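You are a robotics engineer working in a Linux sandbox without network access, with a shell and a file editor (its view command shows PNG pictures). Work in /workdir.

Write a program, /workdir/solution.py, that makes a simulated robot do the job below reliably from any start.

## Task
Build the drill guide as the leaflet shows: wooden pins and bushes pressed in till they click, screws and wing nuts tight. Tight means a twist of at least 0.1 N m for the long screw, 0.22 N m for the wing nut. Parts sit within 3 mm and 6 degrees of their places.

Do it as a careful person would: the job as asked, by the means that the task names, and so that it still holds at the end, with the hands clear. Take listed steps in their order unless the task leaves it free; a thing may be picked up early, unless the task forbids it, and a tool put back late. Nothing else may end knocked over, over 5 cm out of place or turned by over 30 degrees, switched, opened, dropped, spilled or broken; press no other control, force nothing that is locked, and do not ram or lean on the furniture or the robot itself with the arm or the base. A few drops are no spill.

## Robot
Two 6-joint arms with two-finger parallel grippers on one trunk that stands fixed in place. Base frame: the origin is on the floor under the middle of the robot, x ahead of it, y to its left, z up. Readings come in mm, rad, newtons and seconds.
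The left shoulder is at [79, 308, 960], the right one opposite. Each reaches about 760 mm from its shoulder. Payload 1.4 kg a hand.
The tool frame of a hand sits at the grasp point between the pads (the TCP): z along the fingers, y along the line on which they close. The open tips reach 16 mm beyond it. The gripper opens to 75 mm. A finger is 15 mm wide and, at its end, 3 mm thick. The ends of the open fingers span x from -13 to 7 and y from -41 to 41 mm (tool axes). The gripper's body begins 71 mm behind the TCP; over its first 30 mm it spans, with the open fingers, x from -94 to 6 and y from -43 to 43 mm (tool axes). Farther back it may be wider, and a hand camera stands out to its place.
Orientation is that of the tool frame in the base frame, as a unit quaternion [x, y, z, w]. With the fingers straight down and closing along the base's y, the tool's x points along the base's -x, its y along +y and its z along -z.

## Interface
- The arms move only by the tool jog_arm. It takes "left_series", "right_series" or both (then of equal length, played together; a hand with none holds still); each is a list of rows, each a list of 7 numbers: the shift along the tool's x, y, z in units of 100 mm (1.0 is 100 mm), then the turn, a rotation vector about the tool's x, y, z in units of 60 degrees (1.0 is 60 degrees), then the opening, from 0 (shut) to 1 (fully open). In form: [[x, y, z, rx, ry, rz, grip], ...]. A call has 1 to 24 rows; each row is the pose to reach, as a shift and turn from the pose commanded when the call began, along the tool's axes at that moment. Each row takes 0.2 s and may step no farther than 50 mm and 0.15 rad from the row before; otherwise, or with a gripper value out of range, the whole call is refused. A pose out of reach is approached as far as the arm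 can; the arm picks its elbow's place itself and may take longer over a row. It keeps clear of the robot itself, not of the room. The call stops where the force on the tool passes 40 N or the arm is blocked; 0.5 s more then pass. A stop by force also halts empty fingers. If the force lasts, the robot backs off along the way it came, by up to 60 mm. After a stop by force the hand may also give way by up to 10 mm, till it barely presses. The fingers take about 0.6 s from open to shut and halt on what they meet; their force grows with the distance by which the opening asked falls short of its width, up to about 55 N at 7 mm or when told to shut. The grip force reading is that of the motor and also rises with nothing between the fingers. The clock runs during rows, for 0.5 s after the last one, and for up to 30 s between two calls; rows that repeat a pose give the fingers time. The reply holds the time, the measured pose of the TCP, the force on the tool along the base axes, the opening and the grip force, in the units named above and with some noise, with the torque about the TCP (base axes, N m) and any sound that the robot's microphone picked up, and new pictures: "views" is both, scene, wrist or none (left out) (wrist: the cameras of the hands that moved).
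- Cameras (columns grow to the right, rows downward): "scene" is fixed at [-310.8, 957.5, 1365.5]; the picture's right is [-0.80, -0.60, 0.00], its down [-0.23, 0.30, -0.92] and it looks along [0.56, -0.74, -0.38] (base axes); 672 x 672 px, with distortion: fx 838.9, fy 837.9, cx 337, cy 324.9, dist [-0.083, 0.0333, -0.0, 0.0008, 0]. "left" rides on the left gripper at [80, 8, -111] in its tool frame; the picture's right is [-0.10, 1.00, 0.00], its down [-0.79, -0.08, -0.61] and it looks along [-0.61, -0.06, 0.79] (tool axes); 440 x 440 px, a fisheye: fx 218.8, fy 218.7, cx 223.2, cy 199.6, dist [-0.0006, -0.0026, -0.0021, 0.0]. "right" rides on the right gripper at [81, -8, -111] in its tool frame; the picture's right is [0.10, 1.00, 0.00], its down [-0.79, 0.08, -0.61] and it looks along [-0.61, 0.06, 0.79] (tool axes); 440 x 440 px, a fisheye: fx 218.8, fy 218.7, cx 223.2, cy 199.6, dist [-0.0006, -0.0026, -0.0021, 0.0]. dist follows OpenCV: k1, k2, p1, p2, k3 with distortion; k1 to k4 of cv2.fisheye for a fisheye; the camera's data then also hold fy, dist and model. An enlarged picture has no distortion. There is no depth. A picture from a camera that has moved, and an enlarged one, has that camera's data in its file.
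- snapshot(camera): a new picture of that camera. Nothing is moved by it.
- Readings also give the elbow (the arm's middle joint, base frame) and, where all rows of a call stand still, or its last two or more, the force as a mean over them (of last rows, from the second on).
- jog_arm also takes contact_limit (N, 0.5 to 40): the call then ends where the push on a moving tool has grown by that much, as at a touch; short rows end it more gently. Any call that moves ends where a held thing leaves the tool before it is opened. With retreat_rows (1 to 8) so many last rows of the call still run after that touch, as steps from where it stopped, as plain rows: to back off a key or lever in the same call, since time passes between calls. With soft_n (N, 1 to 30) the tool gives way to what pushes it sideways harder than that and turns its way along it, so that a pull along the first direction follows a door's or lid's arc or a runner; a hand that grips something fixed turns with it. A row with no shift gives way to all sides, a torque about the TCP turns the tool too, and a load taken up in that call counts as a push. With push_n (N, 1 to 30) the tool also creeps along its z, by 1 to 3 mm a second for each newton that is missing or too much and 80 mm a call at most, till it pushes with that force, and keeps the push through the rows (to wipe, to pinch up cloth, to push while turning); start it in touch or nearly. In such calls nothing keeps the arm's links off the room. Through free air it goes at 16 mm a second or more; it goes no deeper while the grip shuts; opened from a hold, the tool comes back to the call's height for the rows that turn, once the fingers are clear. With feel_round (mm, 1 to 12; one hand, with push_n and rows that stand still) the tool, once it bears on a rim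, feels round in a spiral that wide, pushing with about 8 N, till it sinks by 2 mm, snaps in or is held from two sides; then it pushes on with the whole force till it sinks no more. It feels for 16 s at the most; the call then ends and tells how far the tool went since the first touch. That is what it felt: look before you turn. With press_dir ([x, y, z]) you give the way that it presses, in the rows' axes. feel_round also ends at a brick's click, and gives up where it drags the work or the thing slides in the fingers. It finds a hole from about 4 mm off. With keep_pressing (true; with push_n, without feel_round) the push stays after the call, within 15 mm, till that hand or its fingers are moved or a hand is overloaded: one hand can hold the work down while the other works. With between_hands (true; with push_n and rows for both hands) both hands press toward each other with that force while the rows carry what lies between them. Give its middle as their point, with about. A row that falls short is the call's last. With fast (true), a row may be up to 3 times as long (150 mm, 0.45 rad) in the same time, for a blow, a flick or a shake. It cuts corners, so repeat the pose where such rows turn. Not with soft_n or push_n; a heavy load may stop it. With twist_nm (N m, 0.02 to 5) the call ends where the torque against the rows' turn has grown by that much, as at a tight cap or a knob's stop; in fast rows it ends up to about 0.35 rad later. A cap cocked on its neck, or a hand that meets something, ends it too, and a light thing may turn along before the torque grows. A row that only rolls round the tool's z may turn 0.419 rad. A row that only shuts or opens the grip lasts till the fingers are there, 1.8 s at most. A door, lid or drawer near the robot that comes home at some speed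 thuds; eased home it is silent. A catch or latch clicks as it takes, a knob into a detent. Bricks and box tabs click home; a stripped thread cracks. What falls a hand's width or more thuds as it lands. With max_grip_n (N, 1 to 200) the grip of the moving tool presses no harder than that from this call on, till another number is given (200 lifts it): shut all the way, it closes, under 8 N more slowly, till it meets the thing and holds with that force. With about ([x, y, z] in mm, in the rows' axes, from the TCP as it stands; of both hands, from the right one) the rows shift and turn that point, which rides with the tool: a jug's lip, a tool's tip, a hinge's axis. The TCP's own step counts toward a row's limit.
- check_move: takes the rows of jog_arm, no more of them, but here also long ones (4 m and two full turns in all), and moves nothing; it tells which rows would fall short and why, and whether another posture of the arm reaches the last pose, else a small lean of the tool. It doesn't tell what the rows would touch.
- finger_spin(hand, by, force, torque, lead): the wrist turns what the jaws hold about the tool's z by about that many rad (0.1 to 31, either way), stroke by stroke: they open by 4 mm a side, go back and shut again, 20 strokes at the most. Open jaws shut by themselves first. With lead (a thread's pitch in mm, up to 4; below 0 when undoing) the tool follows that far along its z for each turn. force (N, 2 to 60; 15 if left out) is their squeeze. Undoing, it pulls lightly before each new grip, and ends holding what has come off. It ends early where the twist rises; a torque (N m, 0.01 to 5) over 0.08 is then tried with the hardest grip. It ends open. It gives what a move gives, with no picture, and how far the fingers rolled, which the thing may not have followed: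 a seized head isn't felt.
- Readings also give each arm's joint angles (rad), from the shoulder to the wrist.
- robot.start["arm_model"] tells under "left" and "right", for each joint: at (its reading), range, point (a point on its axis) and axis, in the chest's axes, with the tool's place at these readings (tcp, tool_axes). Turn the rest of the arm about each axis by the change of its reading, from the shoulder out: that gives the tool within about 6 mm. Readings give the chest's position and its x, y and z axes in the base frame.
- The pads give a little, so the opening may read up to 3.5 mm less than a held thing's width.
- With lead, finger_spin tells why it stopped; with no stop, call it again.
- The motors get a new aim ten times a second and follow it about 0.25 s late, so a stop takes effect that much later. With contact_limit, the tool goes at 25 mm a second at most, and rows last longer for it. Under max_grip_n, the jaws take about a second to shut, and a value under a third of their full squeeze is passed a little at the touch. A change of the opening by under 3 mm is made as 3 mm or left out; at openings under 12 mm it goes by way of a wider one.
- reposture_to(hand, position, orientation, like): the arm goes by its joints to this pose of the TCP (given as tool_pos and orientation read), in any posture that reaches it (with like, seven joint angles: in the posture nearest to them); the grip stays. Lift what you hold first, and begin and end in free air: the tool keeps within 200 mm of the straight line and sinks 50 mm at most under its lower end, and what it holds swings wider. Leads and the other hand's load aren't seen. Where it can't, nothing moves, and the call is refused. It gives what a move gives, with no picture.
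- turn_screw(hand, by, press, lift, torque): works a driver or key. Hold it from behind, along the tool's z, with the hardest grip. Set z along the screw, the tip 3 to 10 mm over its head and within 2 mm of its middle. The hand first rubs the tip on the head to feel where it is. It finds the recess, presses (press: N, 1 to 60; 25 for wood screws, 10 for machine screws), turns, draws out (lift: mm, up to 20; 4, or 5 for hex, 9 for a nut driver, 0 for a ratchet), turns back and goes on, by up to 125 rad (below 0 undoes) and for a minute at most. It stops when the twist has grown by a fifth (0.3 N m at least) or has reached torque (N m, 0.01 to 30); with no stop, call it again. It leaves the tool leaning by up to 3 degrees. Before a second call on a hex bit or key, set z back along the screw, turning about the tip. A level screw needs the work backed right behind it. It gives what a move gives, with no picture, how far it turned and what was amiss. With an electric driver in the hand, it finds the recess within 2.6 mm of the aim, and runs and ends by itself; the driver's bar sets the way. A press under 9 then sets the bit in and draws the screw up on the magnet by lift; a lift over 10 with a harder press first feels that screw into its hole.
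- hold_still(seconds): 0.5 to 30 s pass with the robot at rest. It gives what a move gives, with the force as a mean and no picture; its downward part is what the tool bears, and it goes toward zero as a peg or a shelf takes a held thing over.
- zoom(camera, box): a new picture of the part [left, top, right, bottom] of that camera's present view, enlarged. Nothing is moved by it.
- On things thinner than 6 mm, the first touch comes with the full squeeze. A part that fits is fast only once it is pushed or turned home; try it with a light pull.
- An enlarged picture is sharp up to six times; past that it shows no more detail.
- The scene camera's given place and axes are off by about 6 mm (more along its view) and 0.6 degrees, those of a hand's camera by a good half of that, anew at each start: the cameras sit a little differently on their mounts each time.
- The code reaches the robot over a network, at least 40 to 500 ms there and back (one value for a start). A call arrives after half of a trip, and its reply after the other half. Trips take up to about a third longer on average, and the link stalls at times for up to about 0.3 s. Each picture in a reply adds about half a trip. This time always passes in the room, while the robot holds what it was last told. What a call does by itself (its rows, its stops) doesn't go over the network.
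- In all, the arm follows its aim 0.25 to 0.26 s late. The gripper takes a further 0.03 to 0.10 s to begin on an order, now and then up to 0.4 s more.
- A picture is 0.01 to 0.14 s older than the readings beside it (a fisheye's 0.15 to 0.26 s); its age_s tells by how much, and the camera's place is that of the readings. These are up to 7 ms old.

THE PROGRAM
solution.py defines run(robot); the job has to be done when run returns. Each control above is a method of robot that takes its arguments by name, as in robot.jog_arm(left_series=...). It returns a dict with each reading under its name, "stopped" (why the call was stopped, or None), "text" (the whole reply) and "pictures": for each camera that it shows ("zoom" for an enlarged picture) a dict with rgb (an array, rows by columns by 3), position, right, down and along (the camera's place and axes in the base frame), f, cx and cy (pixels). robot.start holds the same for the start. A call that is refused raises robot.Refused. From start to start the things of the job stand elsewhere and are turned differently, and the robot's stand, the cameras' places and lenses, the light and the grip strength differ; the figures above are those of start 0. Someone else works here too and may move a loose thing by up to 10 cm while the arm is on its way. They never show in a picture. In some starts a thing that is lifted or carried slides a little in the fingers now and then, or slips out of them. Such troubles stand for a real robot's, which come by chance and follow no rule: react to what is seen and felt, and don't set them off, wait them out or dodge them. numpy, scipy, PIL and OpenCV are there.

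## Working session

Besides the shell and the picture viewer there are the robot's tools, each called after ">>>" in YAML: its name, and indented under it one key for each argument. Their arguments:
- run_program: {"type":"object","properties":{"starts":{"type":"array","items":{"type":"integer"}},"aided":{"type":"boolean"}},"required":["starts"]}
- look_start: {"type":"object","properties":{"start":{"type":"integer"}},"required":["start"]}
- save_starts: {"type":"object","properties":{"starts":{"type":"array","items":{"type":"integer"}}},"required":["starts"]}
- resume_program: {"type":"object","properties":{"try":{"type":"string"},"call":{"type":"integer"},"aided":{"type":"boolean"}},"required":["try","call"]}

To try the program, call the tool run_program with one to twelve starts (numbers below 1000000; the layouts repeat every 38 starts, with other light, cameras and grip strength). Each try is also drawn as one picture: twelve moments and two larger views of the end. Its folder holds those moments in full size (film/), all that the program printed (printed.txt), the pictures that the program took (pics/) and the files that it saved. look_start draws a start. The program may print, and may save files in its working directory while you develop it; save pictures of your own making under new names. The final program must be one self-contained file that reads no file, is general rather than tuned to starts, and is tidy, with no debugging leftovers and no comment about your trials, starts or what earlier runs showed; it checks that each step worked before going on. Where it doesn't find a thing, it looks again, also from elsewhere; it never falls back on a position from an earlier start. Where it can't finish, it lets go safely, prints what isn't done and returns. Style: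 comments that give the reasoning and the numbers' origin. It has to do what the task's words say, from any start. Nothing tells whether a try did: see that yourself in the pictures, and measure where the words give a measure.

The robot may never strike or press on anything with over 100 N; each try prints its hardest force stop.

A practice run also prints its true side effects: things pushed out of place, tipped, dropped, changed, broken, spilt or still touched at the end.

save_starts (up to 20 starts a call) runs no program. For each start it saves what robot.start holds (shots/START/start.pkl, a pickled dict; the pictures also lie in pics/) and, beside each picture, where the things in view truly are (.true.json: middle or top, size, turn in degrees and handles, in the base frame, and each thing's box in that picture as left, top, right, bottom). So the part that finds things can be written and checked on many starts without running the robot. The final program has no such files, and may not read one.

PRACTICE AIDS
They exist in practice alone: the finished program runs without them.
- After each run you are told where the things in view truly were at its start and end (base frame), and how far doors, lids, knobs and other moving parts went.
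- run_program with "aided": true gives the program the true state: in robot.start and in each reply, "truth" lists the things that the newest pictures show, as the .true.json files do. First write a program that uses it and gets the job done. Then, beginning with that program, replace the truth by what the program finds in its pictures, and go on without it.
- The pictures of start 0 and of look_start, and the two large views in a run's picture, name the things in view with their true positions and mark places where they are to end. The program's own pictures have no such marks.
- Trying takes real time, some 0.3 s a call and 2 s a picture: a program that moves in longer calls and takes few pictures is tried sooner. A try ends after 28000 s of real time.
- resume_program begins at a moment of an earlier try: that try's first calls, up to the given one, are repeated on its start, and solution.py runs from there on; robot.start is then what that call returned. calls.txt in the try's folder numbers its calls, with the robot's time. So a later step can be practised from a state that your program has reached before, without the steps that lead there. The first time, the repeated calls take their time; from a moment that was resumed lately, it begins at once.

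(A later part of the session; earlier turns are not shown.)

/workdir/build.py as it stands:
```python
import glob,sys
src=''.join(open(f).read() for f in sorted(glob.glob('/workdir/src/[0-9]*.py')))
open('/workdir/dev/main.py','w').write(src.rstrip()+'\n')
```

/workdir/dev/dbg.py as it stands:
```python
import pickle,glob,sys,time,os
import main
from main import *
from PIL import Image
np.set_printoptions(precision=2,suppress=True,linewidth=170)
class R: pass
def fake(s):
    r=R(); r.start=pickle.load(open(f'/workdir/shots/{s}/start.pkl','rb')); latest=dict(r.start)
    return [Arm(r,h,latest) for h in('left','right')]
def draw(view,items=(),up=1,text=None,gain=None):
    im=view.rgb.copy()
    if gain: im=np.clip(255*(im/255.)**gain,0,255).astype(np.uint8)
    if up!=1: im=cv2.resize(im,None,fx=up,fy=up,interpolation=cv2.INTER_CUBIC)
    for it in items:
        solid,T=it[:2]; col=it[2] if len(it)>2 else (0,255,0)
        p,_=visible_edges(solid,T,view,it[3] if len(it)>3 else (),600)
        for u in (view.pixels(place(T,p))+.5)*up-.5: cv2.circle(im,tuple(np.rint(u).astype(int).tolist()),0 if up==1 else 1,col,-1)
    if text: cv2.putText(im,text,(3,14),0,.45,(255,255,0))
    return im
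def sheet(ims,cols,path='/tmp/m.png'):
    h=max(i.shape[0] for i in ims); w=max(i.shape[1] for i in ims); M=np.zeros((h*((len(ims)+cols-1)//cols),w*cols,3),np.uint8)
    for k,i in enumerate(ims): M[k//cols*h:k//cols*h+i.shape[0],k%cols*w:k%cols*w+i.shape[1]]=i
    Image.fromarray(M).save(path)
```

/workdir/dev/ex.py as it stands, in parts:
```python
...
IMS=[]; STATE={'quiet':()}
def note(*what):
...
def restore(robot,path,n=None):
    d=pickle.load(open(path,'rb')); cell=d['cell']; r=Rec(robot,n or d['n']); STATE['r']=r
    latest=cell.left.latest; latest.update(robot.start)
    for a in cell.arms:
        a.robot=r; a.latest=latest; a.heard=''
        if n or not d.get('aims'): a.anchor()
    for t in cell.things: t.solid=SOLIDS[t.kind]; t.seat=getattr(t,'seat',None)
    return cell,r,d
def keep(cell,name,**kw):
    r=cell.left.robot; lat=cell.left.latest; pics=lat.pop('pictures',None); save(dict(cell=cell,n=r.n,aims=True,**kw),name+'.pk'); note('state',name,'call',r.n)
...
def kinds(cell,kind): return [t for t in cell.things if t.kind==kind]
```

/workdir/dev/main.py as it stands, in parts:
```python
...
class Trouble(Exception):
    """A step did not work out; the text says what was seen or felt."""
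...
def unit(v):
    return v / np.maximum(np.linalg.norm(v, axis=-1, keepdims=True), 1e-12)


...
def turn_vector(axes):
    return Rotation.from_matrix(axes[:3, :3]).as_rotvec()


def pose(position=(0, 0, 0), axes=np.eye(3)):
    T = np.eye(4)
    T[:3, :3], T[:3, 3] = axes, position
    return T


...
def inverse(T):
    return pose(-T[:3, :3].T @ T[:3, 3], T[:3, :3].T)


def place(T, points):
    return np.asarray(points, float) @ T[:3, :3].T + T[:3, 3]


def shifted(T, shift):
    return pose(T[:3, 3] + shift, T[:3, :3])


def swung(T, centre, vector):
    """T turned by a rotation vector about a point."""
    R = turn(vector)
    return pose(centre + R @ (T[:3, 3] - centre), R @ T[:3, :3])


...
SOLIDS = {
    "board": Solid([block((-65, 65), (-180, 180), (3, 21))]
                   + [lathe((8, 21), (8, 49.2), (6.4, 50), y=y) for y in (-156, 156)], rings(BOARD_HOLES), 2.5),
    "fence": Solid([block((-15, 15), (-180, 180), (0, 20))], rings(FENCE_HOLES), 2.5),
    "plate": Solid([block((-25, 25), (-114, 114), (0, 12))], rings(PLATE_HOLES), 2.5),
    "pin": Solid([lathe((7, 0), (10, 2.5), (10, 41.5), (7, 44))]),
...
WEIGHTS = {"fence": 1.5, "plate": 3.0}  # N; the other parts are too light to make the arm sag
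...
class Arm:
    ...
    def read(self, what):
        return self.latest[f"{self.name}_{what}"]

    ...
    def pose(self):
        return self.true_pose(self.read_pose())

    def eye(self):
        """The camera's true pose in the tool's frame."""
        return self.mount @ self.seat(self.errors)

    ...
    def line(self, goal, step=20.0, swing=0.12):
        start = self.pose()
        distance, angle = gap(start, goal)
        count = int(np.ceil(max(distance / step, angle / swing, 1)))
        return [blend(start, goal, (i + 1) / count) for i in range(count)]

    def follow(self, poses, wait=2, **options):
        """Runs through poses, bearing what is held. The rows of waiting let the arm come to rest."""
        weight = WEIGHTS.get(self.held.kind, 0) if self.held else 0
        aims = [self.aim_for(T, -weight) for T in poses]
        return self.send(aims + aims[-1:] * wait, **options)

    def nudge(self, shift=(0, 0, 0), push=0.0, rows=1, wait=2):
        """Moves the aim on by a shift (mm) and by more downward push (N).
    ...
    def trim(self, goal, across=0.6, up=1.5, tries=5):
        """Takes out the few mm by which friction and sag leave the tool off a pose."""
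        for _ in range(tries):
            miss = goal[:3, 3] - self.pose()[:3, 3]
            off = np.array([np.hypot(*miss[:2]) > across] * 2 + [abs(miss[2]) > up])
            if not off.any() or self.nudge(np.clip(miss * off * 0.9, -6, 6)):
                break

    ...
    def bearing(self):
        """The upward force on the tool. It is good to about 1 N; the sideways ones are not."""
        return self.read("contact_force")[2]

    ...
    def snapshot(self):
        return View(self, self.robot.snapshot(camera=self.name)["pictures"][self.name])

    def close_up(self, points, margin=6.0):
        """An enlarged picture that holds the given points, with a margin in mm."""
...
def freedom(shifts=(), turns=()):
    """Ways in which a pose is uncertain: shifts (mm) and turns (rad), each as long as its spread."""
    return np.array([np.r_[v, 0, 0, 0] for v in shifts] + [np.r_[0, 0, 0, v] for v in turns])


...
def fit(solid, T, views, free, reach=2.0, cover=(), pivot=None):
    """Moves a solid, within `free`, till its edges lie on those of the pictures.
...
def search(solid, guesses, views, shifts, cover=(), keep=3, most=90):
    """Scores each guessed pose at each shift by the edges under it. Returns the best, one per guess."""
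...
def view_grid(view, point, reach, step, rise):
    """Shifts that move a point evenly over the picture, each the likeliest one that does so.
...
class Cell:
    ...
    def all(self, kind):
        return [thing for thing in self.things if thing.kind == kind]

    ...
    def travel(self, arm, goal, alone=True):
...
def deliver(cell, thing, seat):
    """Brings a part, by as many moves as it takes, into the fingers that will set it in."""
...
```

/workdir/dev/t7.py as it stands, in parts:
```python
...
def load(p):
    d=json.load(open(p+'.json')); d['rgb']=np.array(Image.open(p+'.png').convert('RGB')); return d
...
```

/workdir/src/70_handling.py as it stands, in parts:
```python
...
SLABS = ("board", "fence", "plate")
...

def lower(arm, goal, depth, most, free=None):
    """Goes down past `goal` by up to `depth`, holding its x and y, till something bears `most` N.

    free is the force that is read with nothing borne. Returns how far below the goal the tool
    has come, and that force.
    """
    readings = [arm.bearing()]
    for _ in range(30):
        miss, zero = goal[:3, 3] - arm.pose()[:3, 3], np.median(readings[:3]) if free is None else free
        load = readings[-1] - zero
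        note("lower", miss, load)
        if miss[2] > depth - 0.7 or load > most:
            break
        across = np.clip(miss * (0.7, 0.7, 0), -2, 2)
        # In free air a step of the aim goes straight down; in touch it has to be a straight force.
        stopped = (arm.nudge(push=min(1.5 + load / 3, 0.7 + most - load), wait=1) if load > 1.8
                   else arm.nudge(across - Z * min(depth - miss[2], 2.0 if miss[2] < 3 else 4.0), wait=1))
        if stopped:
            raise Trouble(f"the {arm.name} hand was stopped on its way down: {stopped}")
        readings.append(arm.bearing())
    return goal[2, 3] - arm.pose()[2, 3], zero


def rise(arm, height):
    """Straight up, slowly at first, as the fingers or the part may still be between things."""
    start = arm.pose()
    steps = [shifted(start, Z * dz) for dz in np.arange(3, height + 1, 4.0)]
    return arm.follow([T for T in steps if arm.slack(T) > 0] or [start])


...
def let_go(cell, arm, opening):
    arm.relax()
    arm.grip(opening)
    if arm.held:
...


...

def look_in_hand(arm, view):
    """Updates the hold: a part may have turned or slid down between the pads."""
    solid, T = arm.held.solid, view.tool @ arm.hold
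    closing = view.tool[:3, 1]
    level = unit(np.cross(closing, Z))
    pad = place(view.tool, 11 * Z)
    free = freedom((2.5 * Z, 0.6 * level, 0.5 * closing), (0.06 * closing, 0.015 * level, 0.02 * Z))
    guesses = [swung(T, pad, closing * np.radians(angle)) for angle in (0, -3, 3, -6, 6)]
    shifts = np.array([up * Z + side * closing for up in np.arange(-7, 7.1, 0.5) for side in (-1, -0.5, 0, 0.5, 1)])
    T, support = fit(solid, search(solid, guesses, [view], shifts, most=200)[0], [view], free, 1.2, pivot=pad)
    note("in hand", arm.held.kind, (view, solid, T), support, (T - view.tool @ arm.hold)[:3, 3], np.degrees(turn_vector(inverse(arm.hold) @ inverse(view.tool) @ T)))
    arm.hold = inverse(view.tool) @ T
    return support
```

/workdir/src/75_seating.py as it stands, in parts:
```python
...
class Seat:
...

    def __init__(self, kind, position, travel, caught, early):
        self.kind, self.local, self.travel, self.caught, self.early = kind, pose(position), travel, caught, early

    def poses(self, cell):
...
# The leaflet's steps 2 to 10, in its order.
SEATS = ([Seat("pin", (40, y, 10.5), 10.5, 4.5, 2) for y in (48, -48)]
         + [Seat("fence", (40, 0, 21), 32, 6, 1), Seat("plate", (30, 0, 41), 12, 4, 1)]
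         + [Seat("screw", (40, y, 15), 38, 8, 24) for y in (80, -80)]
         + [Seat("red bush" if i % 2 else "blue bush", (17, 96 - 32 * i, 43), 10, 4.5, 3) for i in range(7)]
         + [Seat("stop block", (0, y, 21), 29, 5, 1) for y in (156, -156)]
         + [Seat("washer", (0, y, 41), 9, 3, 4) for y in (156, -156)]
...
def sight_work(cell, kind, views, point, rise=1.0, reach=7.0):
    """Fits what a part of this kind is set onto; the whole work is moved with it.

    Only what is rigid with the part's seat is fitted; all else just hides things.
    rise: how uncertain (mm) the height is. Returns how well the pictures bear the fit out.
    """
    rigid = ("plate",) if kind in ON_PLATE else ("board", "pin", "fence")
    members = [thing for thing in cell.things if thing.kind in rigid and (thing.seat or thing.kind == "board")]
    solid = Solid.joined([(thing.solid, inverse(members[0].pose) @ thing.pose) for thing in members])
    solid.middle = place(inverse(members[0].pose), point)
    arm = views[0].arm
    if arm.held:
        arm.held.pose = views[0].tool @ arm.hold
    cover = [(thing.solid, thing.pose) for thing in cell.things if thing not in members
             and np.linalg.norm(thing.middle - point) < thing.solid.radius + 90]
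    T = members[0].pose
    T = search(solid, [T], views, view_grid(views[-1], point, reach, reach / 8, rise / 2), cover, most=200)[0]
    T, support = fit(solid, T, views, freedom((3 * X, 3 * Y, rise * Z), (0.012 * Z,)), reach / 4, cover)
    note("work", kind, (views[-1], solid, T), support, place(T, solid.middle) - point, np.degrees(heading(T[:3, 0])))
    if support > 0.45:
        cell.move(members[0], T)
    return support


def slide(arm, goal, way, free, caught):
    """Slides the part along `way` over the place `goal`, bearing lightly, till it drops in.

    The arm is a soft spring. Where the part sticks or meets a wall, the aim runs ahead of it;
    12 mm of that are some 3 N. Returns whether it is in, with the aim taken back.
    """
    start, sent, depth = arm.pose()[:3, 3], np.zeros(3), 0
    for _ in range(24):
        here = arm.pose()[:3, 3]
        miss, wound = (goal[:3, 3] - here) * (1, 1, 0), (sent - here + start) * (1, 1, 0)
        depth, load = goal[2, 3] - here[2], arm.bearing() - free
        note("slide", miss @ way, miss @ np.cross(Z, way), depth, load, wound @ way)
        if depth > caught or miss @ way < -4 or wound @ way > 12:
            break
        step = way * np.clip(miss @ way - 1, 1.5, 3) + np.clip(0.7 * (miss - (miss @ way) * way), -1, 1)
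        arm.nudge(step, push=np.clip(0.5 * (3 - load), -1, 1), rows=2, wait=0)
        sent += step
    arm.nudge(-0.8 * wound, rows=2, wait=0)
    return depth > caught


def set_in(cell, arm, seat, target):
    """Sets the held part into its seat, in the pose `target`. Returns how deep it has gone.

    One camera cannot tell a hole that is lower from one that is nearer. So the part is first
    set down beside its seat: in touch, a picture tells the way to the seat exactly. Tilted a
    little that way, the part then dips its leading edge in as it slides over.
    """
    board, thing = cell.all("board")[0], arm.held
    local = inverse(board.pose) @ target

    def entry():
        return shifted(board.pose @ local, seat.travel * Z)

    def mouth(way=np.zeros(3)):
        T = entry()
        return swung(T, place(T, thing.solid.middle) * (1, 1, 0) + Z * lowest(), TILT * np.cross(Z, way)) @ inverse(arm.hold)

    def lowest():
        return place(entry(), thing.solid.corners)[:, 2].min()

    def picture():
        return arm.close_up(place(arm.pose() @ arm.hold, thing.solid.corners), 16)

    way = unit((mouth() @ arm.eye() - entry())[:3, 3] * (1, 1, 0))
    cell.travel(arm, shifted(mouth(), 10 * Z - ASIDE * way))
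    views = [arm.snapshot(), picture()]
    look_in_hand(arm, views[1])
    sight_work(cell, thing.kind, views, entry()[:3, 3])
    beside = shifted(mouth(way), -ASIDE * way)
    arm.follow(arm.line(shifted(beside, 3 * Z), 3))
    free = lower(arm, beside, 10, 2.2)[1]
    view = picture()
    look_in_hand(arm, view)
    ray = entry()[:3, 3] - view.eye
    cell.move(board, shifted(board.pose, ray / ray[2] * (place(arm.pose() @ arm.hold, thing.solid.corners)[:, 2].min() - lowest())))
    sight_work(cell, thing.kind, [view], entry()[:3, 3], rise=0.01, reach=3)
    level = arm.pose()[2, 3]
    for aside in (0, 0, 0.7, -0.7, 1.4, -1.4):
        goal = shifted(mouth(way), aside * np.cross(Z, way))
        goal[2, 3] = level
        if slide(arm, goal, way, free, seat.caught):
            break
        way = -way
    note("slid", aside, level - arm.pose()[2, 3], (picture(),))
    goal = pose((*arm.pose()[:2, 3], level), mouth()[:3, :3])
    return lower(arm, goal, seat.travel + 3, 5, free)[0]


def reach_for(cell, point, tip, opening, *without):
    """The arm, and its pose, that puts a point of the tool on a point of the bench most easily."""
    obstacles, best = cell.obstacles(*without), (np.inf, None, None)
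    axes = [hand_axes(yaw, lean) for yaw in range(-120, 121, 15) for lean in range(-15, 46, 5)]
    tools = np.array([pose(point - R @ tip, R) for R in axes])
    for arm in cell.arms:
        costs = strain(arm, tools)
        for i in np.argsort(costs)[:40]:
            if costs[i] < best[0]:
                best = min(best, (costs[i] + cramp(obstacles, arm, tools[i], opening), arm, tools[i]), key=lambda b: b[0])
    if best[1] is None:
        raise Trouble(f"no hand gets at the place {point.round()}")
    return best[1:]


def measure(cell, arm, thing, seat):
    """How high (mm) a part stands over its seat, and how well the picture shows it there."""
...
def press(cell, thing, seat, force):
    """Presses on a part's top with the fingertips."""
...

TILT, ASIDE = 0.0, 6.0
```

View /tmp/m.png

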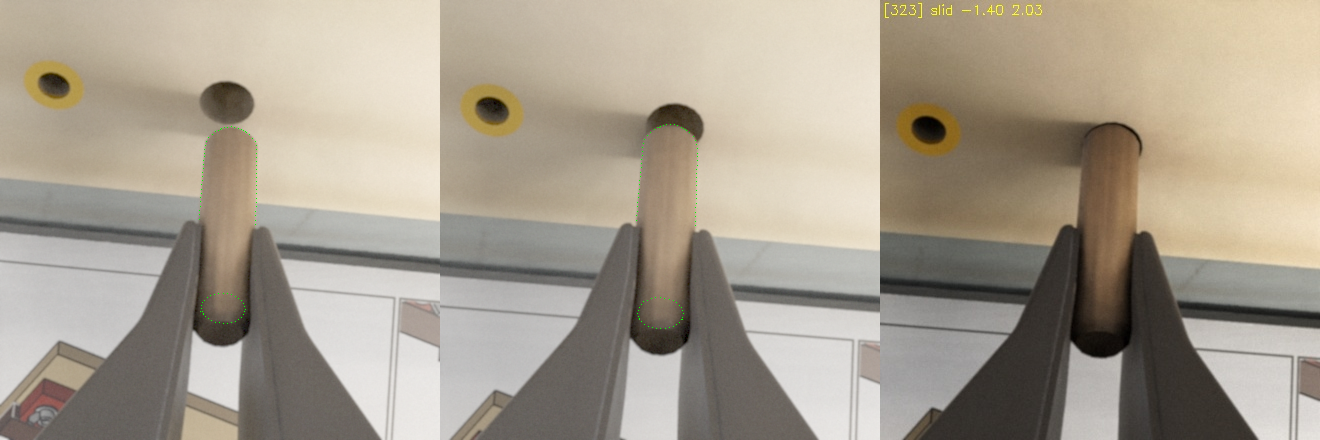

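```bash
cd /workdir && cat > /tmp/a.py <<'E'
import sys; sys.path.insert(0,'/workdir/dev')
from ex import *
d=pickle.load(open('/workdir/runs/038_start1/a1.pk','rb')); cell=d['cell']; arm=cell.right; solid=SOLIDS['pin']
ims=[]
for k in (3,5):
    w,view,T1=pickle.load(open(f'/workdir/runs/038_start1/v{k:03d}.pk','rb'))
    T=view.tool@arm.hold; closing=view.tool[:3,1]; level=unit(np.cross(closing,Z)); pad=place(view.tool,11*Z); ray=unit(pad-view.eye)
    ims.append(draw(view,[(solid,T)],gain=.55))
    for ang in (0,-3,3,-6,6):
        free = freedom((2*Z, 2.5*ray, 0.6 * level, 0.5 * closing), (0.015 * closing, 0.015 * level, 0.02 * Z))
        G=swung(T,pad,closing*np.radians(ang))
        G=search(solid,[G],[view],np.array([up * Z + side * closing for up in np.arange(-7, 7.1, 0.5) for side in (-1, -0.5, 0, 0.5, 1)]),most=200)[0]
        F,s=fit(solid,G,[view],free,1.2,pivot=pad)
        print(k,ang,'%.2f'%s,(F-T)[:3,3],np.degrees(turn_vector(F[:3,:3]@T[:3,:3].T)))
        if ang in(0,3): ims.append(draw(view,[(solid,F)],gain=.55))
sheet(ims,3,'/tmp/m.png')
E
OMP_NUM_THREADS=1 python /tmp/a.py
```

```text
3 0 0.87 [-0.3  0.3  1.9] [ 0.3  1.6 -0.5]
3 -3 0.82 [ 3.6  0.4 -2.6] [ 0.2 -4.4  0.1]
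3 3 0.87 [0.1 0.3 1.3] [ 0.3  2.2 -0.4]
3 -6 0.81 [ 3.   0.4 -1.8] [ 0.2 -5.1  0.3]
3 6 0.65 [-2.6  0.2  4.2] [-0.2  8.  -0.5]
5 0 0.85 [-0.7  0.2  2.4] [ 0.1  1.5 -0.5]
5 -3 0.77 [ 3.5  0.5 -3.2] [ 0.5 -4.5  0.2]
5 3 0.68 [-0.7  0.6 -4.3] [ 0.9  4.1 -0.5]
5 -6 0.77 [ 2.8  0.3 -2. ] [ 0.1 -5.4  0.3]
5 6 0.63 [-1.   0.2  0.7] [ 0.   5.6 -0.4]
```

View /tmp/m.png

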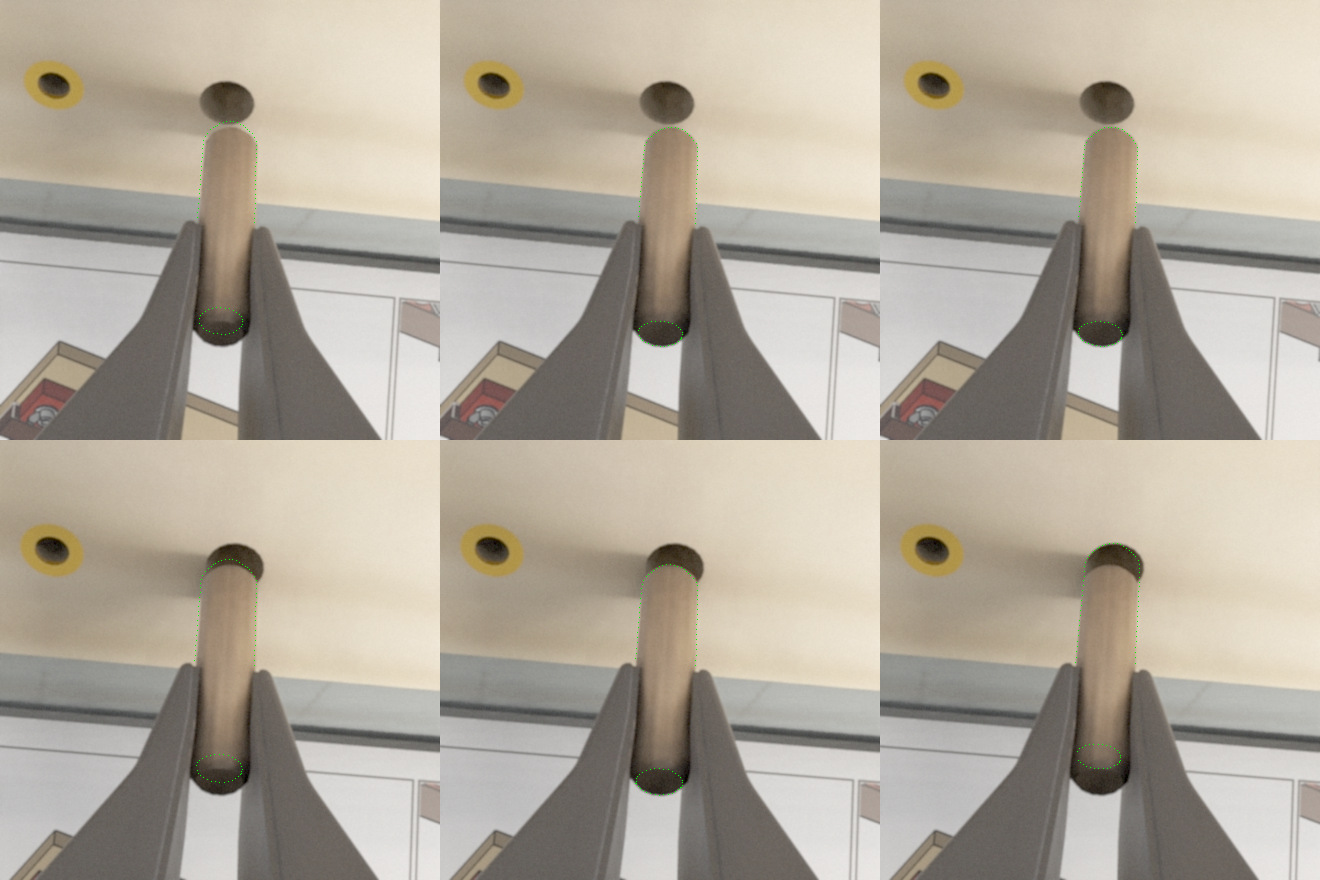

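```bash
cd /workdir && python - <<'E'
def cut(f,a,b,new):
    s=open(f).read(); i=s.index(a); j=s.index(b,i) if b else len(s); open(f,'w').write(s[:i]+new+s[j:])
cut('src/70_handling.py','def look_in_hand(',None,'''def look_in_hand(arm, view, afresh=True):
    """Updates the hold, and returns how well the picture bears it out.

    afresh: the part has been carried, so it may have slid down or turned between the pads.
    """
    solid, T = arm.held.solid, view.tool @ arm.hold
    closing, pad = view.tool[:3, 1], place(view.tool, 11 * Z)
    level = unit(np.cross(closing, Z))
    shifts = (2 * Z, 2.5 * unit(pad - view.eye)) if afresh else (0.5 * Z,)
    free = freedom((*shifts, 0.6 * level, 0.5 * closing), (0.015 * closing, 0.015 * level, 0.02 * Z))
    guesses = [(T, 0)]
    if afresh:
        slides = np.array([up * Z + side * closing for up in np.arange(-7, 7.1, 0.5) for side in (-1, -0.5, 0, 0.5, 1)])
        guesses += [(search(solid, [swung(T, pad, closing * angle)], [view], slides, most=200)[0], 0.02 + 0.6 * abs(angle))
                    for angle in (0, -0.06, 0.06, -0.13, 0.13)]
    fits = [(*fit(solid, guess, [view], free, 1.2 if afresh else 0.6, pivot=pad), doubt) for guess, doubt in guesses]
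    T, support, _ = max(fits, key=lambda result: result[1] - result[2])
    note("in hand", arm.held.kind, (view, solid, T), support, (T - view.tool @ arm.hold)[:3, 3], np.degrees(turn_vector(inverse(arm.hold) @ inverse(view.tool) @ T)))
    arm.hold = inverse(view.tool) @ T
    return support


''')
cut('src/75_seating.py','def slide(','def reach_for(','''def set_in(cell, arm, seat, target):
    """Sets the held part into its seat, in the pose `target`. Returns how deep it has gone.

    One camera cannot tell a hole that is lower from one that is nearer. So the part is first
    set down beside its seat: in touch, a picture tells the way to the seat exactly. The arm
    is too soft to slide it there (it sticks, then jumps), so it is lifted over.
    """
    board, thing = cell.all("board")[0], arm.held
    local, slab = inverse(board.pose) @ target, thing.kind in SLABS

    def entry():
        return shifted(board.pose @ local, seat.travel * Z)

    def mouth():
        return entry() @ inverse(arm.hold)

    def picture():
        return arm.snapshot() if slab else arm.close_up(place(arm.pose() @ arm.hold, thing.solid.corners), 16)

    def sight_in_touch():
        view = picture()
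        look_in_hand(arm, view, afresh=False)
        sight_work(cell, thing.kind, [view], entry()[:3, 3], 1.5, 0 if slab else 3)
        # The picture leaves open how far off the part is; the touch says that it is level with the rim.
        part = view.tool @ arm.hold
        ray = part[:3, 3] - view.eye
        note("ray", (entry() - part)[:3, 3])
        arm.hold = inverse(view.tool) @ shifted(part, ray / ray[2] * (entry() - part)[2, 3])

    aside = 6 * unit((entry() - mouth() @ arm.eye())[:3, 3] * (1, 1, 0))
    # A slab would hide the pins, so for the first look it stays on their near side.
    cell.travel(arm, shifted(mouth(), 14 * Z + (-42 * board.pose[:3, 0] if slab else aside)))
    views = [arm.snapshot()] + ([] if slab else [picture()])
    look_in_hand(arm, views[-1])
    sight_work(cell, thing.kind, views, entry()[:3, 3], 2.0)
    beside = shifted(mouth(), aside)
    arm.follow(arm.line(shifted(beside, (10 if slab else 4) * Z), 6))
    weight = WEIGHTS.get(thing.kind, 0)
    free = lower(arm, beside, 10, 2.2 + weight)[1]
    level = arm.pose()[2, 3]
    sight_in_touch()
    for _ in range(6):
        goal = pose((*mouth()[:2, 3], level), mouth()[:3, :3])
        arm.follow([shifted(arm.pose(), 4 * Z), shifted(goal, 4 * Z)])
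        arm.trim(shifted(goal, 4 * Z), 0.8, 2.5, 3)
        depth = lower(arm, goal, seat.travel + 3, 2.2 + weight, free)[0]
        note("hop", (arm.pose() - goal)[:3, 3])
        if depth > 1.3:
            depth = lower(arm, goal, seat.travel + 3, seat.push, free)[0]
            note("pushed", (arm.pose() - goal)[:3, 3], (picture(),))
        if depth > seat.caught:
            break
        if depth < 1.3:
            sight_in_touch()
    return depth


''')
cut('src/75_seating.py','TILT, ASIDE',None,'')
s=open('src/75_seating.py').read()
s=s.replace('''    T = search(solid, [T], views, view_grid(views[-1], point, reach, reach / 8, rise / 2), cover, most=200)[0]
    T, support = fit(solid, T, views, freedom((3 * X, 3 * Y, rise * Z), (0.012 * Z,)), reach / 4, cover)
''','''    if reach:
        T = search(solid, [T], views, view_grid(views[-1], point, reach, reach / 8, rise / 2), cover, most=200)[0]
    spread = 3 if reach else 0.7
    T, support = fit(solid, T, views, freedom((spread * X, spread * Y, rise * Z), (0.012 * Z,)), max(reach / 4, 0.8), cover)
''')
s=s.replace('''    def __init__(self, kind, position, travel, caught, early):
        self.kind, self.local, self.travel, self.caught, self.early = kind, pose(position), travel, caught, early
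''','''    def __init__(self, kind, position, travel, caught, early, push=6):
        self.kind, self.local, self.travel, self.caught, self.early = kind, pose(position), travel, caught, early
        self.push = push
''')
s=s.replace('10.5, 4.5, 2)','10.5, 5, 2, 14)').replace('(30, 0, 41), 12, 4, 1)','(30, 0, 41), 13.5, 5, 1, 9)').replace('(40, 0, 21), 32, 6, 1)','(40, 0, 21), 33.5, 8, 1, 8)')
open('src/75_seating.py','w').write(s)
E
python build.py; cat > solution.py <<'E'
import sys; sys.path.insert(0,'/workdir/dev')
from ex import *
STATE['quiet']=('lower','slide','push','look','plan'); STATE['views']=True
def run(robot):
  try:
    cell,r,d=restore(robot,'/workdir/runs/038_start1/a1.pk'); board=kinds(cell,'board')[0]
    for k in (1,2,3):
        seat=SEATS[k]
        if k==1: g,target=d['g'],d['target']; t=g.arm.held
        else:
            t=[t for t in cell.all(seat.kind) if not t.seat][0]
            g,target=deliver(cell,t,seat); keep(cell,f'a{k}',g=g,target=target)
        depth=set_in(cell,g.arm,seat,target); note('depth',depth)
        if depth<seat.caught: return
        let_go(cell,g.arm,g.width+8); t.seat=seat; note('m',*measure(cell,g.arm,t,seat)); keep(cell,f'b{k}')
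        if k==1:
            for f in (12,20,30):
                h=press(cell,t,seat,f)[0]
                if h<1: break
            keep(cell,'c1')
  finally: sheet(IMS,8,'m.png')
E
```

```text
(no output)
```

>>> resume_program:
  try: "runs/038_start1"
  call: 265

```text
start 1: the program ran to its end; ended at 547 s after 159 calls; force stops 0; side effects: jig fence is still touched; picture: runs/039_start1/film.png
truly, at the start (base frame, mm): guide fence middle [355.0, -112.0, 752.0], turned -90.0 degrees; bush plate middle [285.0, -112.0, 748.0], turned -90.0 degrees; stop block middle [263.0, -304.0, 752.0], turned 74.0 degrees; wide washer middle [375.0, -362.0, 753.0], turned -90.0 degrees; stop block middle [256.0, -367.0, 752.0], turned 109.0 degrees; wide washer middle [375.0, -422.0, 753.0], turned -90.0 degrees; index pin middle [286.0, 70.0, 762.0], turned 119.0 degrees; blue drill bush middle [235.0, 220.0, 752.0], turned -147.0 degrees; red drill bush middle [265.0, 158.0, 752.0], turned 107.0 degrees; blue drill bush middle [332.0, 207.0, 753.0], turned -84.0 degrees; red drill bush middle [465.0, 236.0, 752.0], turned 31.0 degrees; blue drill bush middle [237.0, 305.0, 752.0], turned 131.0 degrees; red drill bush middle [379.0, 158.0, 752.0], turned 106.0 degrees; blue drill bush middle [230.0, 162.0, 752.0], turned 78.0 degrees; locating pin middle [425.0, 288.0, 764.0], turned -90.0 degrees; long screw middle [260.0, 34.0, 746.0], turned -19.0 degrees
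truly, at the end (base frame, mm): guide fence middle [509.0, -112.0, 804.0], turned -90.0 degrees; bush plate middle [285.0, -112.0, 748.0], turned -90.0 degrees; stop block middle [263.0, -304.0, 752.0], turned 74.0 degrees; wide washer middle [375.0, -362.0, 753.0], turned -90.0 degrees; stop block middle [256.0, -367.0, 752.0], turned 109.0 degrees; wide washer middle [375.0, -422.0, 753.0], turned -90.0 degrees; index pin middle [286.0, 70.0, 762.0], turned 119.0 degrees; blue drill bush middle [235.0, 220.0, 752.0], turned -147.0 degrees; red drill bush middle [265.0, 158.0, 752.0], turned 107.0 degrees; blue drill bush middle [335.0, 208.0, 751.0], turned -90.0 degrees; red drill bush middle [465.0, 236.0, 752.0], turned 31.0 degrees; blue drill bush middle [237.0, 305.0, 752.0], turned 131.0 degrees; red drill bush middle [379.0, 158.0, 752.0], turned 106.0 degrees; blue drill bush middle [230.0, 162.0, 752.0], turned 78.0 degrees; locating pin middle [510.0, -161.0, 773.0], turned 4.0 degrees; long screw middle [260.0, 33.0, 746.0], turned -19.0 degrees
[268] in hand pin 0.88 [-0.5  0.3  2. ] [ 0.3  1.6 -0.2] #0
[268] work pin 0.77 [-1.7 -2.4  2.1] -0.48 #1
[275] in hand pin 0.86 [ 0.   0.  -0.2] [-0.   0.4 -0.5] #2
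[275] work pin 0.95 [ 0.2  0.1 -0.7] -0.33 #3
[275] ray [-4.5 -0.2  0.5]
[288] hop [ 0.6  0.9 -0.2]
[289] in hand pin 0.85 [ 0.3 -0.  -0.3] [-0.1 -0.2  0.2] #4
[289] work pin 0.95 [-0.2  1.  -0.8] -0.34 #5
[289] ray [-2.   0.2  0.1]
[301] hop [-0.4  0.  -3.4]
[307] pushed [ -2.1  -0.6 -11.4] #6
[307] depth 11.43
[311] work pin 0.72 [ 0.1 -0.5  1.5] -0.40 #7
[311] high 0.86 [0.5 0.1 1.9] #8
[311] m 1.87 0.86
[311] state b1 call 311
[313] work pin 0.65 [ 0.2 -1.3  1.1] -0.83 #9
[313] high 0.92 [0.5 0.1 1.4] #10
[325] pressed #11
[328] work pin 0.70 [0.  0.2 0.7] -0.81 #12
[328] high 0.91 [ 0.5 -0.   1.1] #13
[330] work pin 0.70 [-0.3  0.2  0.6] -0.86 #14
[330] high 0.90 [ 0.5 -0.1  0.6] #15
[340] HEARD snap
[342] pressed #16
[345] work pin 0.67 [-0.2  1.1 -0.6] 0.00 #17
[345] high 0.87 [ 0.6 -0.3 -2.1] #18
[345] state c1 call 345
[358] grip 29.40 30 [-0.3 -0.2 -0.3] [-0.1  0.3  0. ]
[359] state a2 call 359
[361] in hand fence 0.80 [ 0.1 -0.6  1.6] [ 0.2 -0.  -0. ] #20
[361] work fence 0.72 [-1.  -0.6 -0.6] -0.22 #21
[374] in hand fence 0.78 [0.1 0.  0.3] [ 0.1 -0.1  0. ] #22
[374] work fence 0.75 [ 0.1 -0.   0. ] -0.22 #23
[374] ray [ 0.1 -5.1  3.9]
[383] hop [0.2 0.2 0.3]
[384] in hand fence 0.61 [-0.4 -0.  -0.3] [-1.5 -0.4 -0.2] #24
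[384] work fence 0.77 [ 0.1 -0.   0.1] -0.07 #25
[384] ray [-0.5 -0.2  0.3]
[390] hop [ 1.5 -0.2  1.7]
[391] in hand fence 0.61 [ 0.   0.2 -0.2] [-0.1 -0.2 -0. ] #26
[391] work fence 0.78 [ 0.6 -0.   0.6] -0.25 #27
[391] ray [-1.5  0.1 -0.5]
[399] hop [ 0.8 -0.5  1.6]
[400] in hand fence 0.62 [ 0.2  0.3 -0.2] [ 0.2 -0.1  0. ] #28
[400] work fence 0.77 [-0.6 -0.1 -0.2] -0.21 #29
[400] ray [-2.   0.4  0.1]
[406] hop [0.9 0.7 1.8]
[407] in hand fence 0.62 [ 0.   0.2 -0.2] [ 0.  -0.2  0. ] #30
[407] work fence 0.76 [-0.1 -0.  -0.4] -0.10 #31
[407] ray [-1.1 -1.2 -0.3]
[414] hop [-0.1  0.4  1.7]
[415] in hand fence 0.60 [ 0.1  0.4 -0.3] [0. 0. 0.] #32
[415] work fence 0.75 [ 0.3 -0.1 -1.7] -0.14 #33
[415] ray [-0.3 -0.6 -1.1]
[423] hop [-0.8 -0.3 -0.1]
[424] in hand fence 0.77 [ 0.3  1.  -0.8] [ 0.7 -0.2  0.2] #34
[424] work fence 0.47 [ 1.7 -0.  -1.2] -0.28 #35
[424] ray [1.5 0.1 1.2]
[424] depth 0.13
```

```bash
cd /workdir/runs/039_start1 && sed -i 's/(40, y, 10.5), 10.5, 5/(40, y, 9), 12, 5/; s/13.5, 5, 1, 9/12, 5, 1, 9/; s/33.5, 8, 1, 8/32, 8, 1, 8/' ../../src/75_seating.py; cat > /workdir/dev/show.py <<'E'
import sys,cv2,numpy as np
run=sys.argv[1]; cols=int(sys.argv[2]); ks=[int(a) for a in sys.argv[3:]]
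ims=[cv2.imread(f'/workdir/runs/{run}/n{k:03d}.jpg') for k in ks]
M=np.zeros((440*((len(ims)+cols-1)//cols),440*cols,3),np.uint8)
for k,i in enumerate(ims): M[k//cols*440:k//cols*440+440,k%cols*440:k%cols*440+440]=i
cv2.imwrite('/tmp/m.png',M)
E
python /workdir/dev/show.py 039_start1 3 20 21 22 23 24 35; awk '$1>=362 && $1<=391 || /NOTE \[(36[2-9]|3[78].|39[01])\] lower/' log.txt | grep -v NOTE | sed 's/{.*} ->//; s/{"right.*//' | cut -c1-170
```

```text
362 jog_arm r n=10 [-4.1, -40.9, 7.6, 0.3, 0.1, 0.1, 0.0]  t=484.5 p=[508.1, -101.0, 828.3] F=[-4.0, -1.0, -1.4] T=[-0.01, -0.03, -0.01] w=29.4/55.6 
363 jog_arm r n=2 [1.9, 0.1, 1.5, -0.0, 0.2, 0.1, 0.0]  t=485.5 p=[508.8, -101.9, 827.3] F=[-4.8, -1.4, -1.0] T=[0.02, -0.04, -0.01] w=29.4/54.9 
364 jog_arm r n=2 [1.3, 0.6, 1.7, -0.1, 0.2, 0.1, 0.0]  t=486.6 p=[506.9, -103.2, 824.1] F=[2.2, 0.6, -1.4] T=[-0.02, 0.0, 0.0] w=29.4/55.2 
365 jog_arm r n=2 [0.5, -0.6, 2.0, 0.1, -0.0, -0.1, 0.0]  t=487.6 p=[507.0, -103.2, 823.8] F=[-2.2, -0.5, -0.8] T=[-0.03, -0.01, -0.01] w=29.4/55.1 
366 jog_arm r n=2 [0.5, -0.5, 2.0, 0.1, -0.0, -0.0, 0.0]  t=488.7 p=[508.4, -102.8, 822.6] F=[-1.4, 0.5, -1.1] T=[0.03, 0.0, -0.03] w=29.4/55.2 
367 jog_arm r n=2 [0.7, 0.4, 1.9, -0.1, 0.0, 0.0, 0.0]  t=489.7 p=[509.4, -102.9, 821.4] F=[-0.1, 0.8, -0.4] T=[0.01, 0.01, -0.03] w=29.4/55.0 
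368 jog_arm r n=2 [0.7, 1.0, 1.8, -0.2, 0.0, 0.1, 0.0]  t=490.7 p=[508.0, -103.5, 818.5] F=[1.4, 0.6, 0.0] T=[0.0, 0.02, 0.0] w=29.4/54.9 
369 jog_arm r n=2 [0.3, 0.1, 2.0, 0.0, -0.1, -0.0, 0.0]  t=491.8 p=[509.1, -103.0, 817.6] F=[0.2, 0.1, 0.1] T=[0.0, -0.04, -0.02] w=29.4/55.3 
370 jog_arm r n=2 [0.6, 0.8, 1.9, -0.1, 0.0, 0.0, 0.0]  t=492.8 p=[508.0, -103.0, 815.7] F=[-0.6, 0.3, 0.0] T=[-0.03, 0.02, 0.0] w=29.4/54.4 
371 jog_arm r n=2 [0.6, 0.1, 1.9, 0.0, -0.0, -0.0, 0.0]  t=493.8 p=[508.2, -103.3, 815.6] F=[0.3, 0.8, 0.7] T=[-0.02, 0.01, -0.04] w=29.4/54.9 
372 jog_arm r n=2 [5.1, 5.7, 7.6, -1.3, 0.7, 0.4, 0.0]  t=495.0 p=[508.1, -104.4, 815.0] F=[5.3, 1.2, 1.3] T=[0.0, 0.05, 0.11] w=29.4/54.9 
373 jog_arm r n=2 [3.9, 4.3, 5.8, -1.0, 0.6, 0.3, 0.0]  t=496.0 p=[507.7, -104.1, 814.0] F=[-3.1, -0.5, 4.6] T=[-0.02, -0.03, -0.02] w=29.4/54.6 
374 snapshot r
375 jog_arm r n=4 [-10.9, -10.9, -21.3, 2.5, -1.5, -0.9, 0.0]  t=497.7 p=[507.6, -103.9, 818.3] F=[-3.3, -1.1, -2.1] T=[0.0, -0.02, -0.01] w=29.4/54.5 
376 jog_arm r n=3 [0.8, -0.5, -0.2, 0.1, 0.1, 0.0, 0.0]  t=498.9 p=[507.7, -104.5, 818.3] F=[-6.2, -1.8, -2.4] T=[-0.01, 0.01, -0.04] w=29.4/55.2 
377 jog_arm r n=2 [0.8, -0.2, 1.8, 0.1, 0.0, -0.0, 0.0]  t=499.9 p=[508.2, -105.4, 816.3] F=[2.1, 1.2, -1.5] T=[0.0, 0.04, -0.01] w=29.4/54.9 
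378 jog_arm r n=2 [0.2, 0.1, 2.0, -0.0, -0.1, -0.0, 0.0]  t=501.0 p=[507.9, -105.3, 815.7] F=[-1.0, 0.4, -1.8] T=[0.04, 0.02, -0.02] w=29.4/55.0 
379 jog_arm r n=2 [0.3, -0.1, 2.0, 0.0, -0.1, -0.0, 0.0]  t=502.0 p=[508.5, -104.9, 815.4] F=[-3.4, -1.1, -1.0] T=[-0.01, -0.02, -0.01] w=29.4/55.1 
380 jog_arm r n=2 [0.6, 0.3, 1.9, -0.0, -0.0, 0.0, 0.0]  t=503.0 p=[508.4, -104.6, 815.4] F=[-1.2, 0.1, -0.4] T=[-0.04, 0.05, 0.0] w=29.4/54.6 
381 jog_arm r n=2 [0.8, 0.2, 1.9, -0.0, 0.0, 0.0, 0.0]  t=504.1 p=[508.6, -104.7, 815.2] F=[-0.6, 0.0, 0.5] T=[-0.08, 0.05, 0.03] w=29.4/55.3 
382 jog_arm r n=2 [5.0, 5.6, 7.3, -1.3, 0.7, 0.4, 0.0]  t=505.1 p=[508.6, -104.8, 814.5] F=[-4.3, -0.8, 2.2] T=[0.05, -0.04, -0.03] w=29.4/55.5 
383 jog_arm r n=2 [1.8, 2.0, 2.8, -0.5, 0.3, 0.1, 0.0]  t=506.1 p=[508.4, -104.7, 814.3] F=[-4.0, -1.6, 2.8] T=[0.12, 0.01, -0.02] w=29.4/54.4 
384 snapshot r
385 jog_arm r n=4 [-10.2, -7.3, -19.9, 1.1, -2.6, -0.8, 0.0]  t=507.8 p=[507.8, -103.6, 816.7] F=[0.0, 0.3, -0.4] T=[-0.06, 0.0, -0.04] w=29.4/54.7 
386 jog_arm r n=3 [1.1, -0.8, -0.4, 0.2, 0.2, 0.0, 0.0]  t=509.1 p=[508.3, -104.5, 816.7] F=[-1.0, 0.3, -1.2] T=[0.0, -0.02, -0.02] w=29.4/55.5 
387 jog_arm r n=2 [0.9, -0.2, 1.8, 0.1, 0.1, 0.0, 0.0]  t=510.1 p=[509.3, -104.1, 816.9] F=[-2.1, 0.0, -0.8] T=[-0.04, -0.04, -0.02] w=29.4/54.8 
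388 jog_arm r n=2 [1.2, 0.5, 1.7, -0.1, 0.1, 0.1, 0.0]  t=511.1 p=[510.1, -104.7, 816.6] F=[-0.4, -0.4, 0.1] T=[-0.06, 0.02, -0.03] w=29.4/55.2 
389 jog_arm r n=2 [0.8, 1.0, 1.8, -0.2, 0.0, 0.1, 0.0]  t=512.1 p=[510.2, -104.8, 816.7] F=[1.8, 1.0, 0.5] T=[-0.15, 0.06, -0.06] w=29.4/54.8 
390 jog_arm r n=2 [5.2, 5.4, 7.3, -1.3, 0.7, 0.4, 0.0]  t=513.2 p=[510.2, -105.2, 815.8] F=[1.6, 1.0, 2.9] T=[-0.19, 0.09, -0.02] w=29.4/55.2 
391 snapshot r
```

View /tmp/m.png

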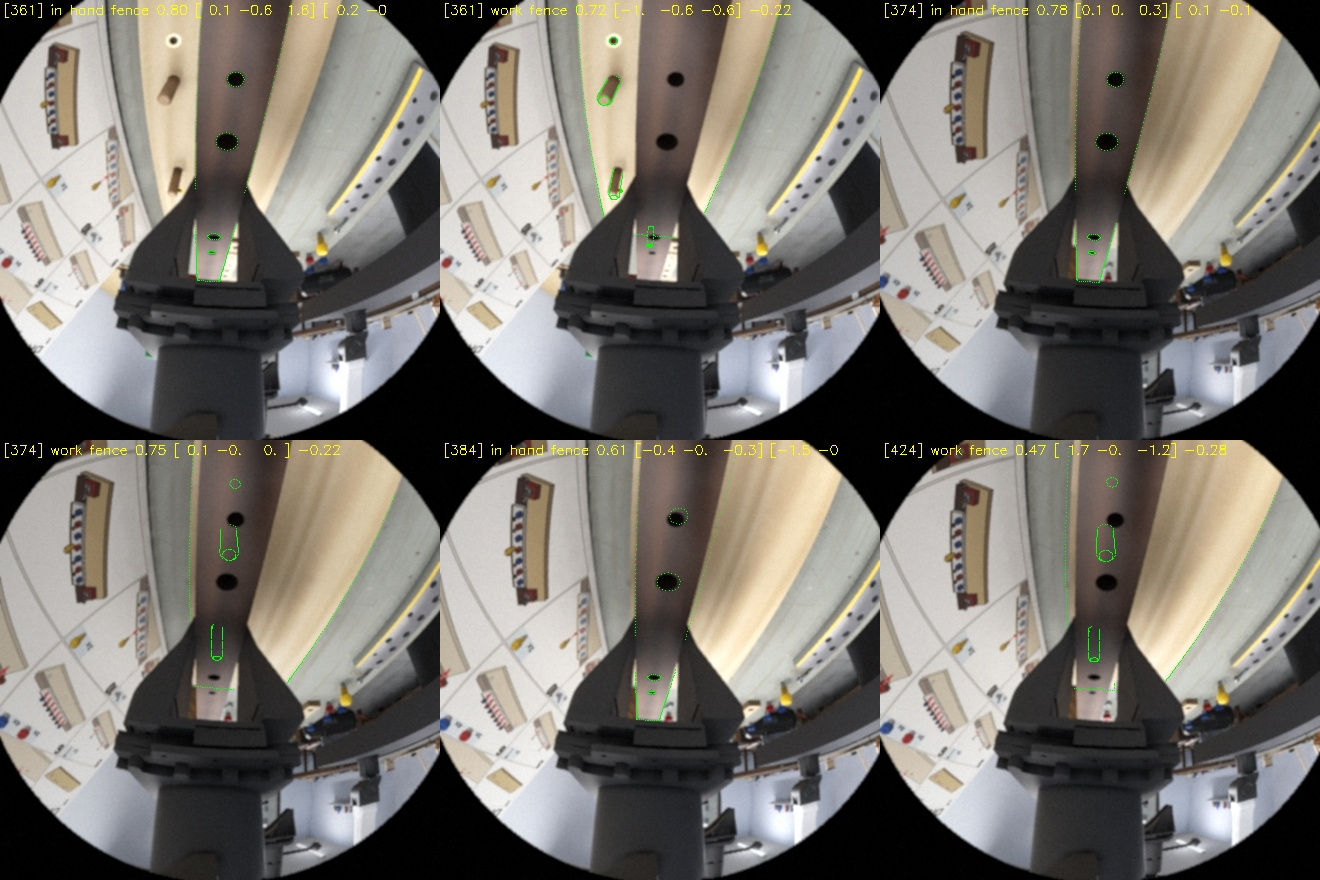

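```bash
cd /workdir && cat > dev/edit.py <<'E'
def cut(f,a,b,new):
    f='/workdir/src/'+f; s=open(f).read(); i=s.index(a); j=s.index(b,i) if b else len(s); open(f,'w').write(s[:i]+new+s[j:])
def sub(f,a,b):
    f='/workdir/src/'+f; s=open(f).read(); assert s.count(a)==1,(f,a,s.count(a)); open(f,'w').write(s.replace(a,b))
E
cd dev && python - <<'E'
from edit import *
cut('75_seating.py','def set_in(','def reach_for(','''class Setting:
    """A held part on its way into its seat, where it is to lie in the pose `target`."""

    def __init__(self, cell, arm, seat, target):
        self.cell, self.arm, self.seat, self.thing = cell, arm, seat, arm.held
        self.board = cell.all("board")[0]
        self.local = inverse(self.board.pose) @ target
        self.touch = 2.2 + WEIGHTS.get(seat.kind, 0)  # N
        self.free = None

    def entry(self):
        """The part's pose where it meets the rim of its hole, or the top of its peg."""
        return shifted(self.board.pose @ self.local, self.seat.travel * Z)

    def mouth(self):
        """The tool's pose for that."""
        return self.entry() @ inverse(self.arm.hold)

    def picture(self):
        return self.arm.close_up(place(self.arm.pose() @ self.arm.hold, self.thing.solid.corners), 16)

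    def first_look(self, offset):
        self.cell.travel(self.arm, shifted(self.mouth(), offset))
        views = [self.arm.snapshot()] + ([] if self.thing.kind in SLABS else [self.picture()])
        look_in_hand(self.arm, views[-1])
        sight_work(self.cell, self.thing.kind, views, self.entry()[:3, 3], 2.0)

    def feel_level(self):
        """Sets the part down beside its seat, to learn where along the camera's ray it is held.

        One camera cannot tell a part that is lower from one that is nearer; a touch can.
        """
        arm = self.arm
        aside = 6 * unit((self.entry() - self.mouth() @ arm.eye())[:3, 3] * (1, 1, 0))
        self.first_look(14 * Z + aside)
        beside = shifted(self.mouth(), aside)
        arm.follow(arm.line(shifted(beside, 4 * Z), 6))
        depth, self.free = lower(arm, beside, 10, self.touch)
        ray = (beside @ arm.hold - beside @ arm.eye())[:3, 3]
        note("felt", depth, arm.bearing() - self.free)
        arm.hold = inverse(beside) @ shifted(beside @ arm.hold, ray / ray[2] * depth)

    def try_mouth(self):
        """Comes down on the seat from just above. Returns how deep the part goes at a light touch."""
        arm = self.arm
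        if self.thing.kind in SLABS:
            # A slab would hide the pins, so it is looked at on their near side.
            self.first_look(12 * Z - 42 * self.board.pose[:3, 0])
            arm.follow(arm.line(shifted(self.mouth(), 8 * Z), 8))
        else:
            arm.follow([shifted(arm.pose(), 4 * Z), shifted(self.mouth(), 4 * Z)])
            view = self.picture()
            look_in_hand(arm, view, afresh=False)
            sight_work(self.cell, self.thing.kind, [view], self.entry()[:3, 3], 0.1, 3)
        arm.trim(shifted(self.mouth(), 4 * Z), 0.7, 5, 3)
        depth, self.free = lower(arm, self.mouth(), self.seat.travel + 3, self.touch, self.free)
        note("hop", (arm.pose() - self.mouth())[:3, 3], depth)
        return depth

    def set_in(self):
        """Returns whether the part has gone in so far that it cannot tip out.

        The arm is too soft to slide a part to its hole (it sticks, then jumps), so each try
        comes from above.
        """
        if self.thing.kind not in SLABS:
            self.feel_level()
        for _ in range(6):
            depth = self.try_mouth()
            if depth > self.seat.entered:
                depth = lower(self.arm, self.mouth(), self.seat.travel + 3, self.seat.push, self.free)[0]
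                note("pushed", (self.arm.pose() - self.mouth())[:3, 3], depth, (self.picture(),))
            if depth > self.seat.caught:
                return True
        return False


''')
sub('75_seating.py','''        self.push = push
''','''        self.push, self.entered = push, 3.5 if kind in SLABS else 1.3
''')
cut('70_handling.py','def lower(','def rise(','''def lower(arm, goal, depth, most, free=None):
    """Goes down past `goal` by up to `depth`, holding its x and y, till something bears `most` N.

    free is the force that is read with nothing borne. Returns how far below the goal the tool
    has come, and that force.
    """
    readings = [arm.bearing()]
    for _ in range(30):
        miss, zero = goal[:3, 3] - arm.pose()[:3, 3], np.median(readings[:3]) if free is None else free
        load = readings[-1] - zero
        sunk = miss[2] - FLEX * max(load, 0)
        note("lower", miss, load)
        if sunk > depth - 0.7 or load > most:
            break
        across = np.clip(miss * (0.7, 0.7, 0), -2, 2)
        # In free air a step of the aim goes straight down; in touch it has to be a straight force.
        stopped = (arm.nudge(push=min(1.5 + load / 3, 0.7 + most - load), wait=1) if load > 1.8
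                   else arm.nudge(across - Z * min(depth - sunk + 0.5, 3.0 if sunk < 3 else 5.0), wait=1))
        if stopped:
            raise Trouble(f"the {arm.name} hand was stopped on its way down: {stopped}")
        readings.append(arm.bearing())
    return sunk, zero


''')
sub('70_handling.py','''SLABS = ''','''FLEX = 0.25  # mm per N: by so much the readings go on down when the tool is held up
SLABS = ''')
E
cd ..; python build.py; cat > solution.py <<'E'
import sys; sys.path.insert(0,'/workdir/dev')
from ex import *
STATE['quiet']=('lower','slide','push','look','plan'); STATE['views']=True
def run(robot):
  try:
    cell,r,d=restore(robot,'/workdir/runs/039_start1/a2.pk'); board=kinds(cell,'board')[0]
    for t,s in zip(cell.all('pin'),SEATS): t.pose=board.pose@s.local
    for k in (2,3):
        seat=SEATS[k]
        if k==2: g,target=d['g'],d['target']; t=g.arm.held
        else:
            t=[t for t in cell.all(seat.kind) if not t.seat][0]
            g,target=deliver(cell,t,seat); keep(cell,f'a{k}',g=g,target=target)
        if not Setting(cell,g.arm,seat,target).set_in(): return
        let_go(cell,g.arm,g.width+12); t.seat=seat; note('m',*measure(cell,g.arm,t,seat)); keep(cell,f'b{k}')
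  finally: sheet(IMS,8,'m.png')
E
```

```text
(no output)
```

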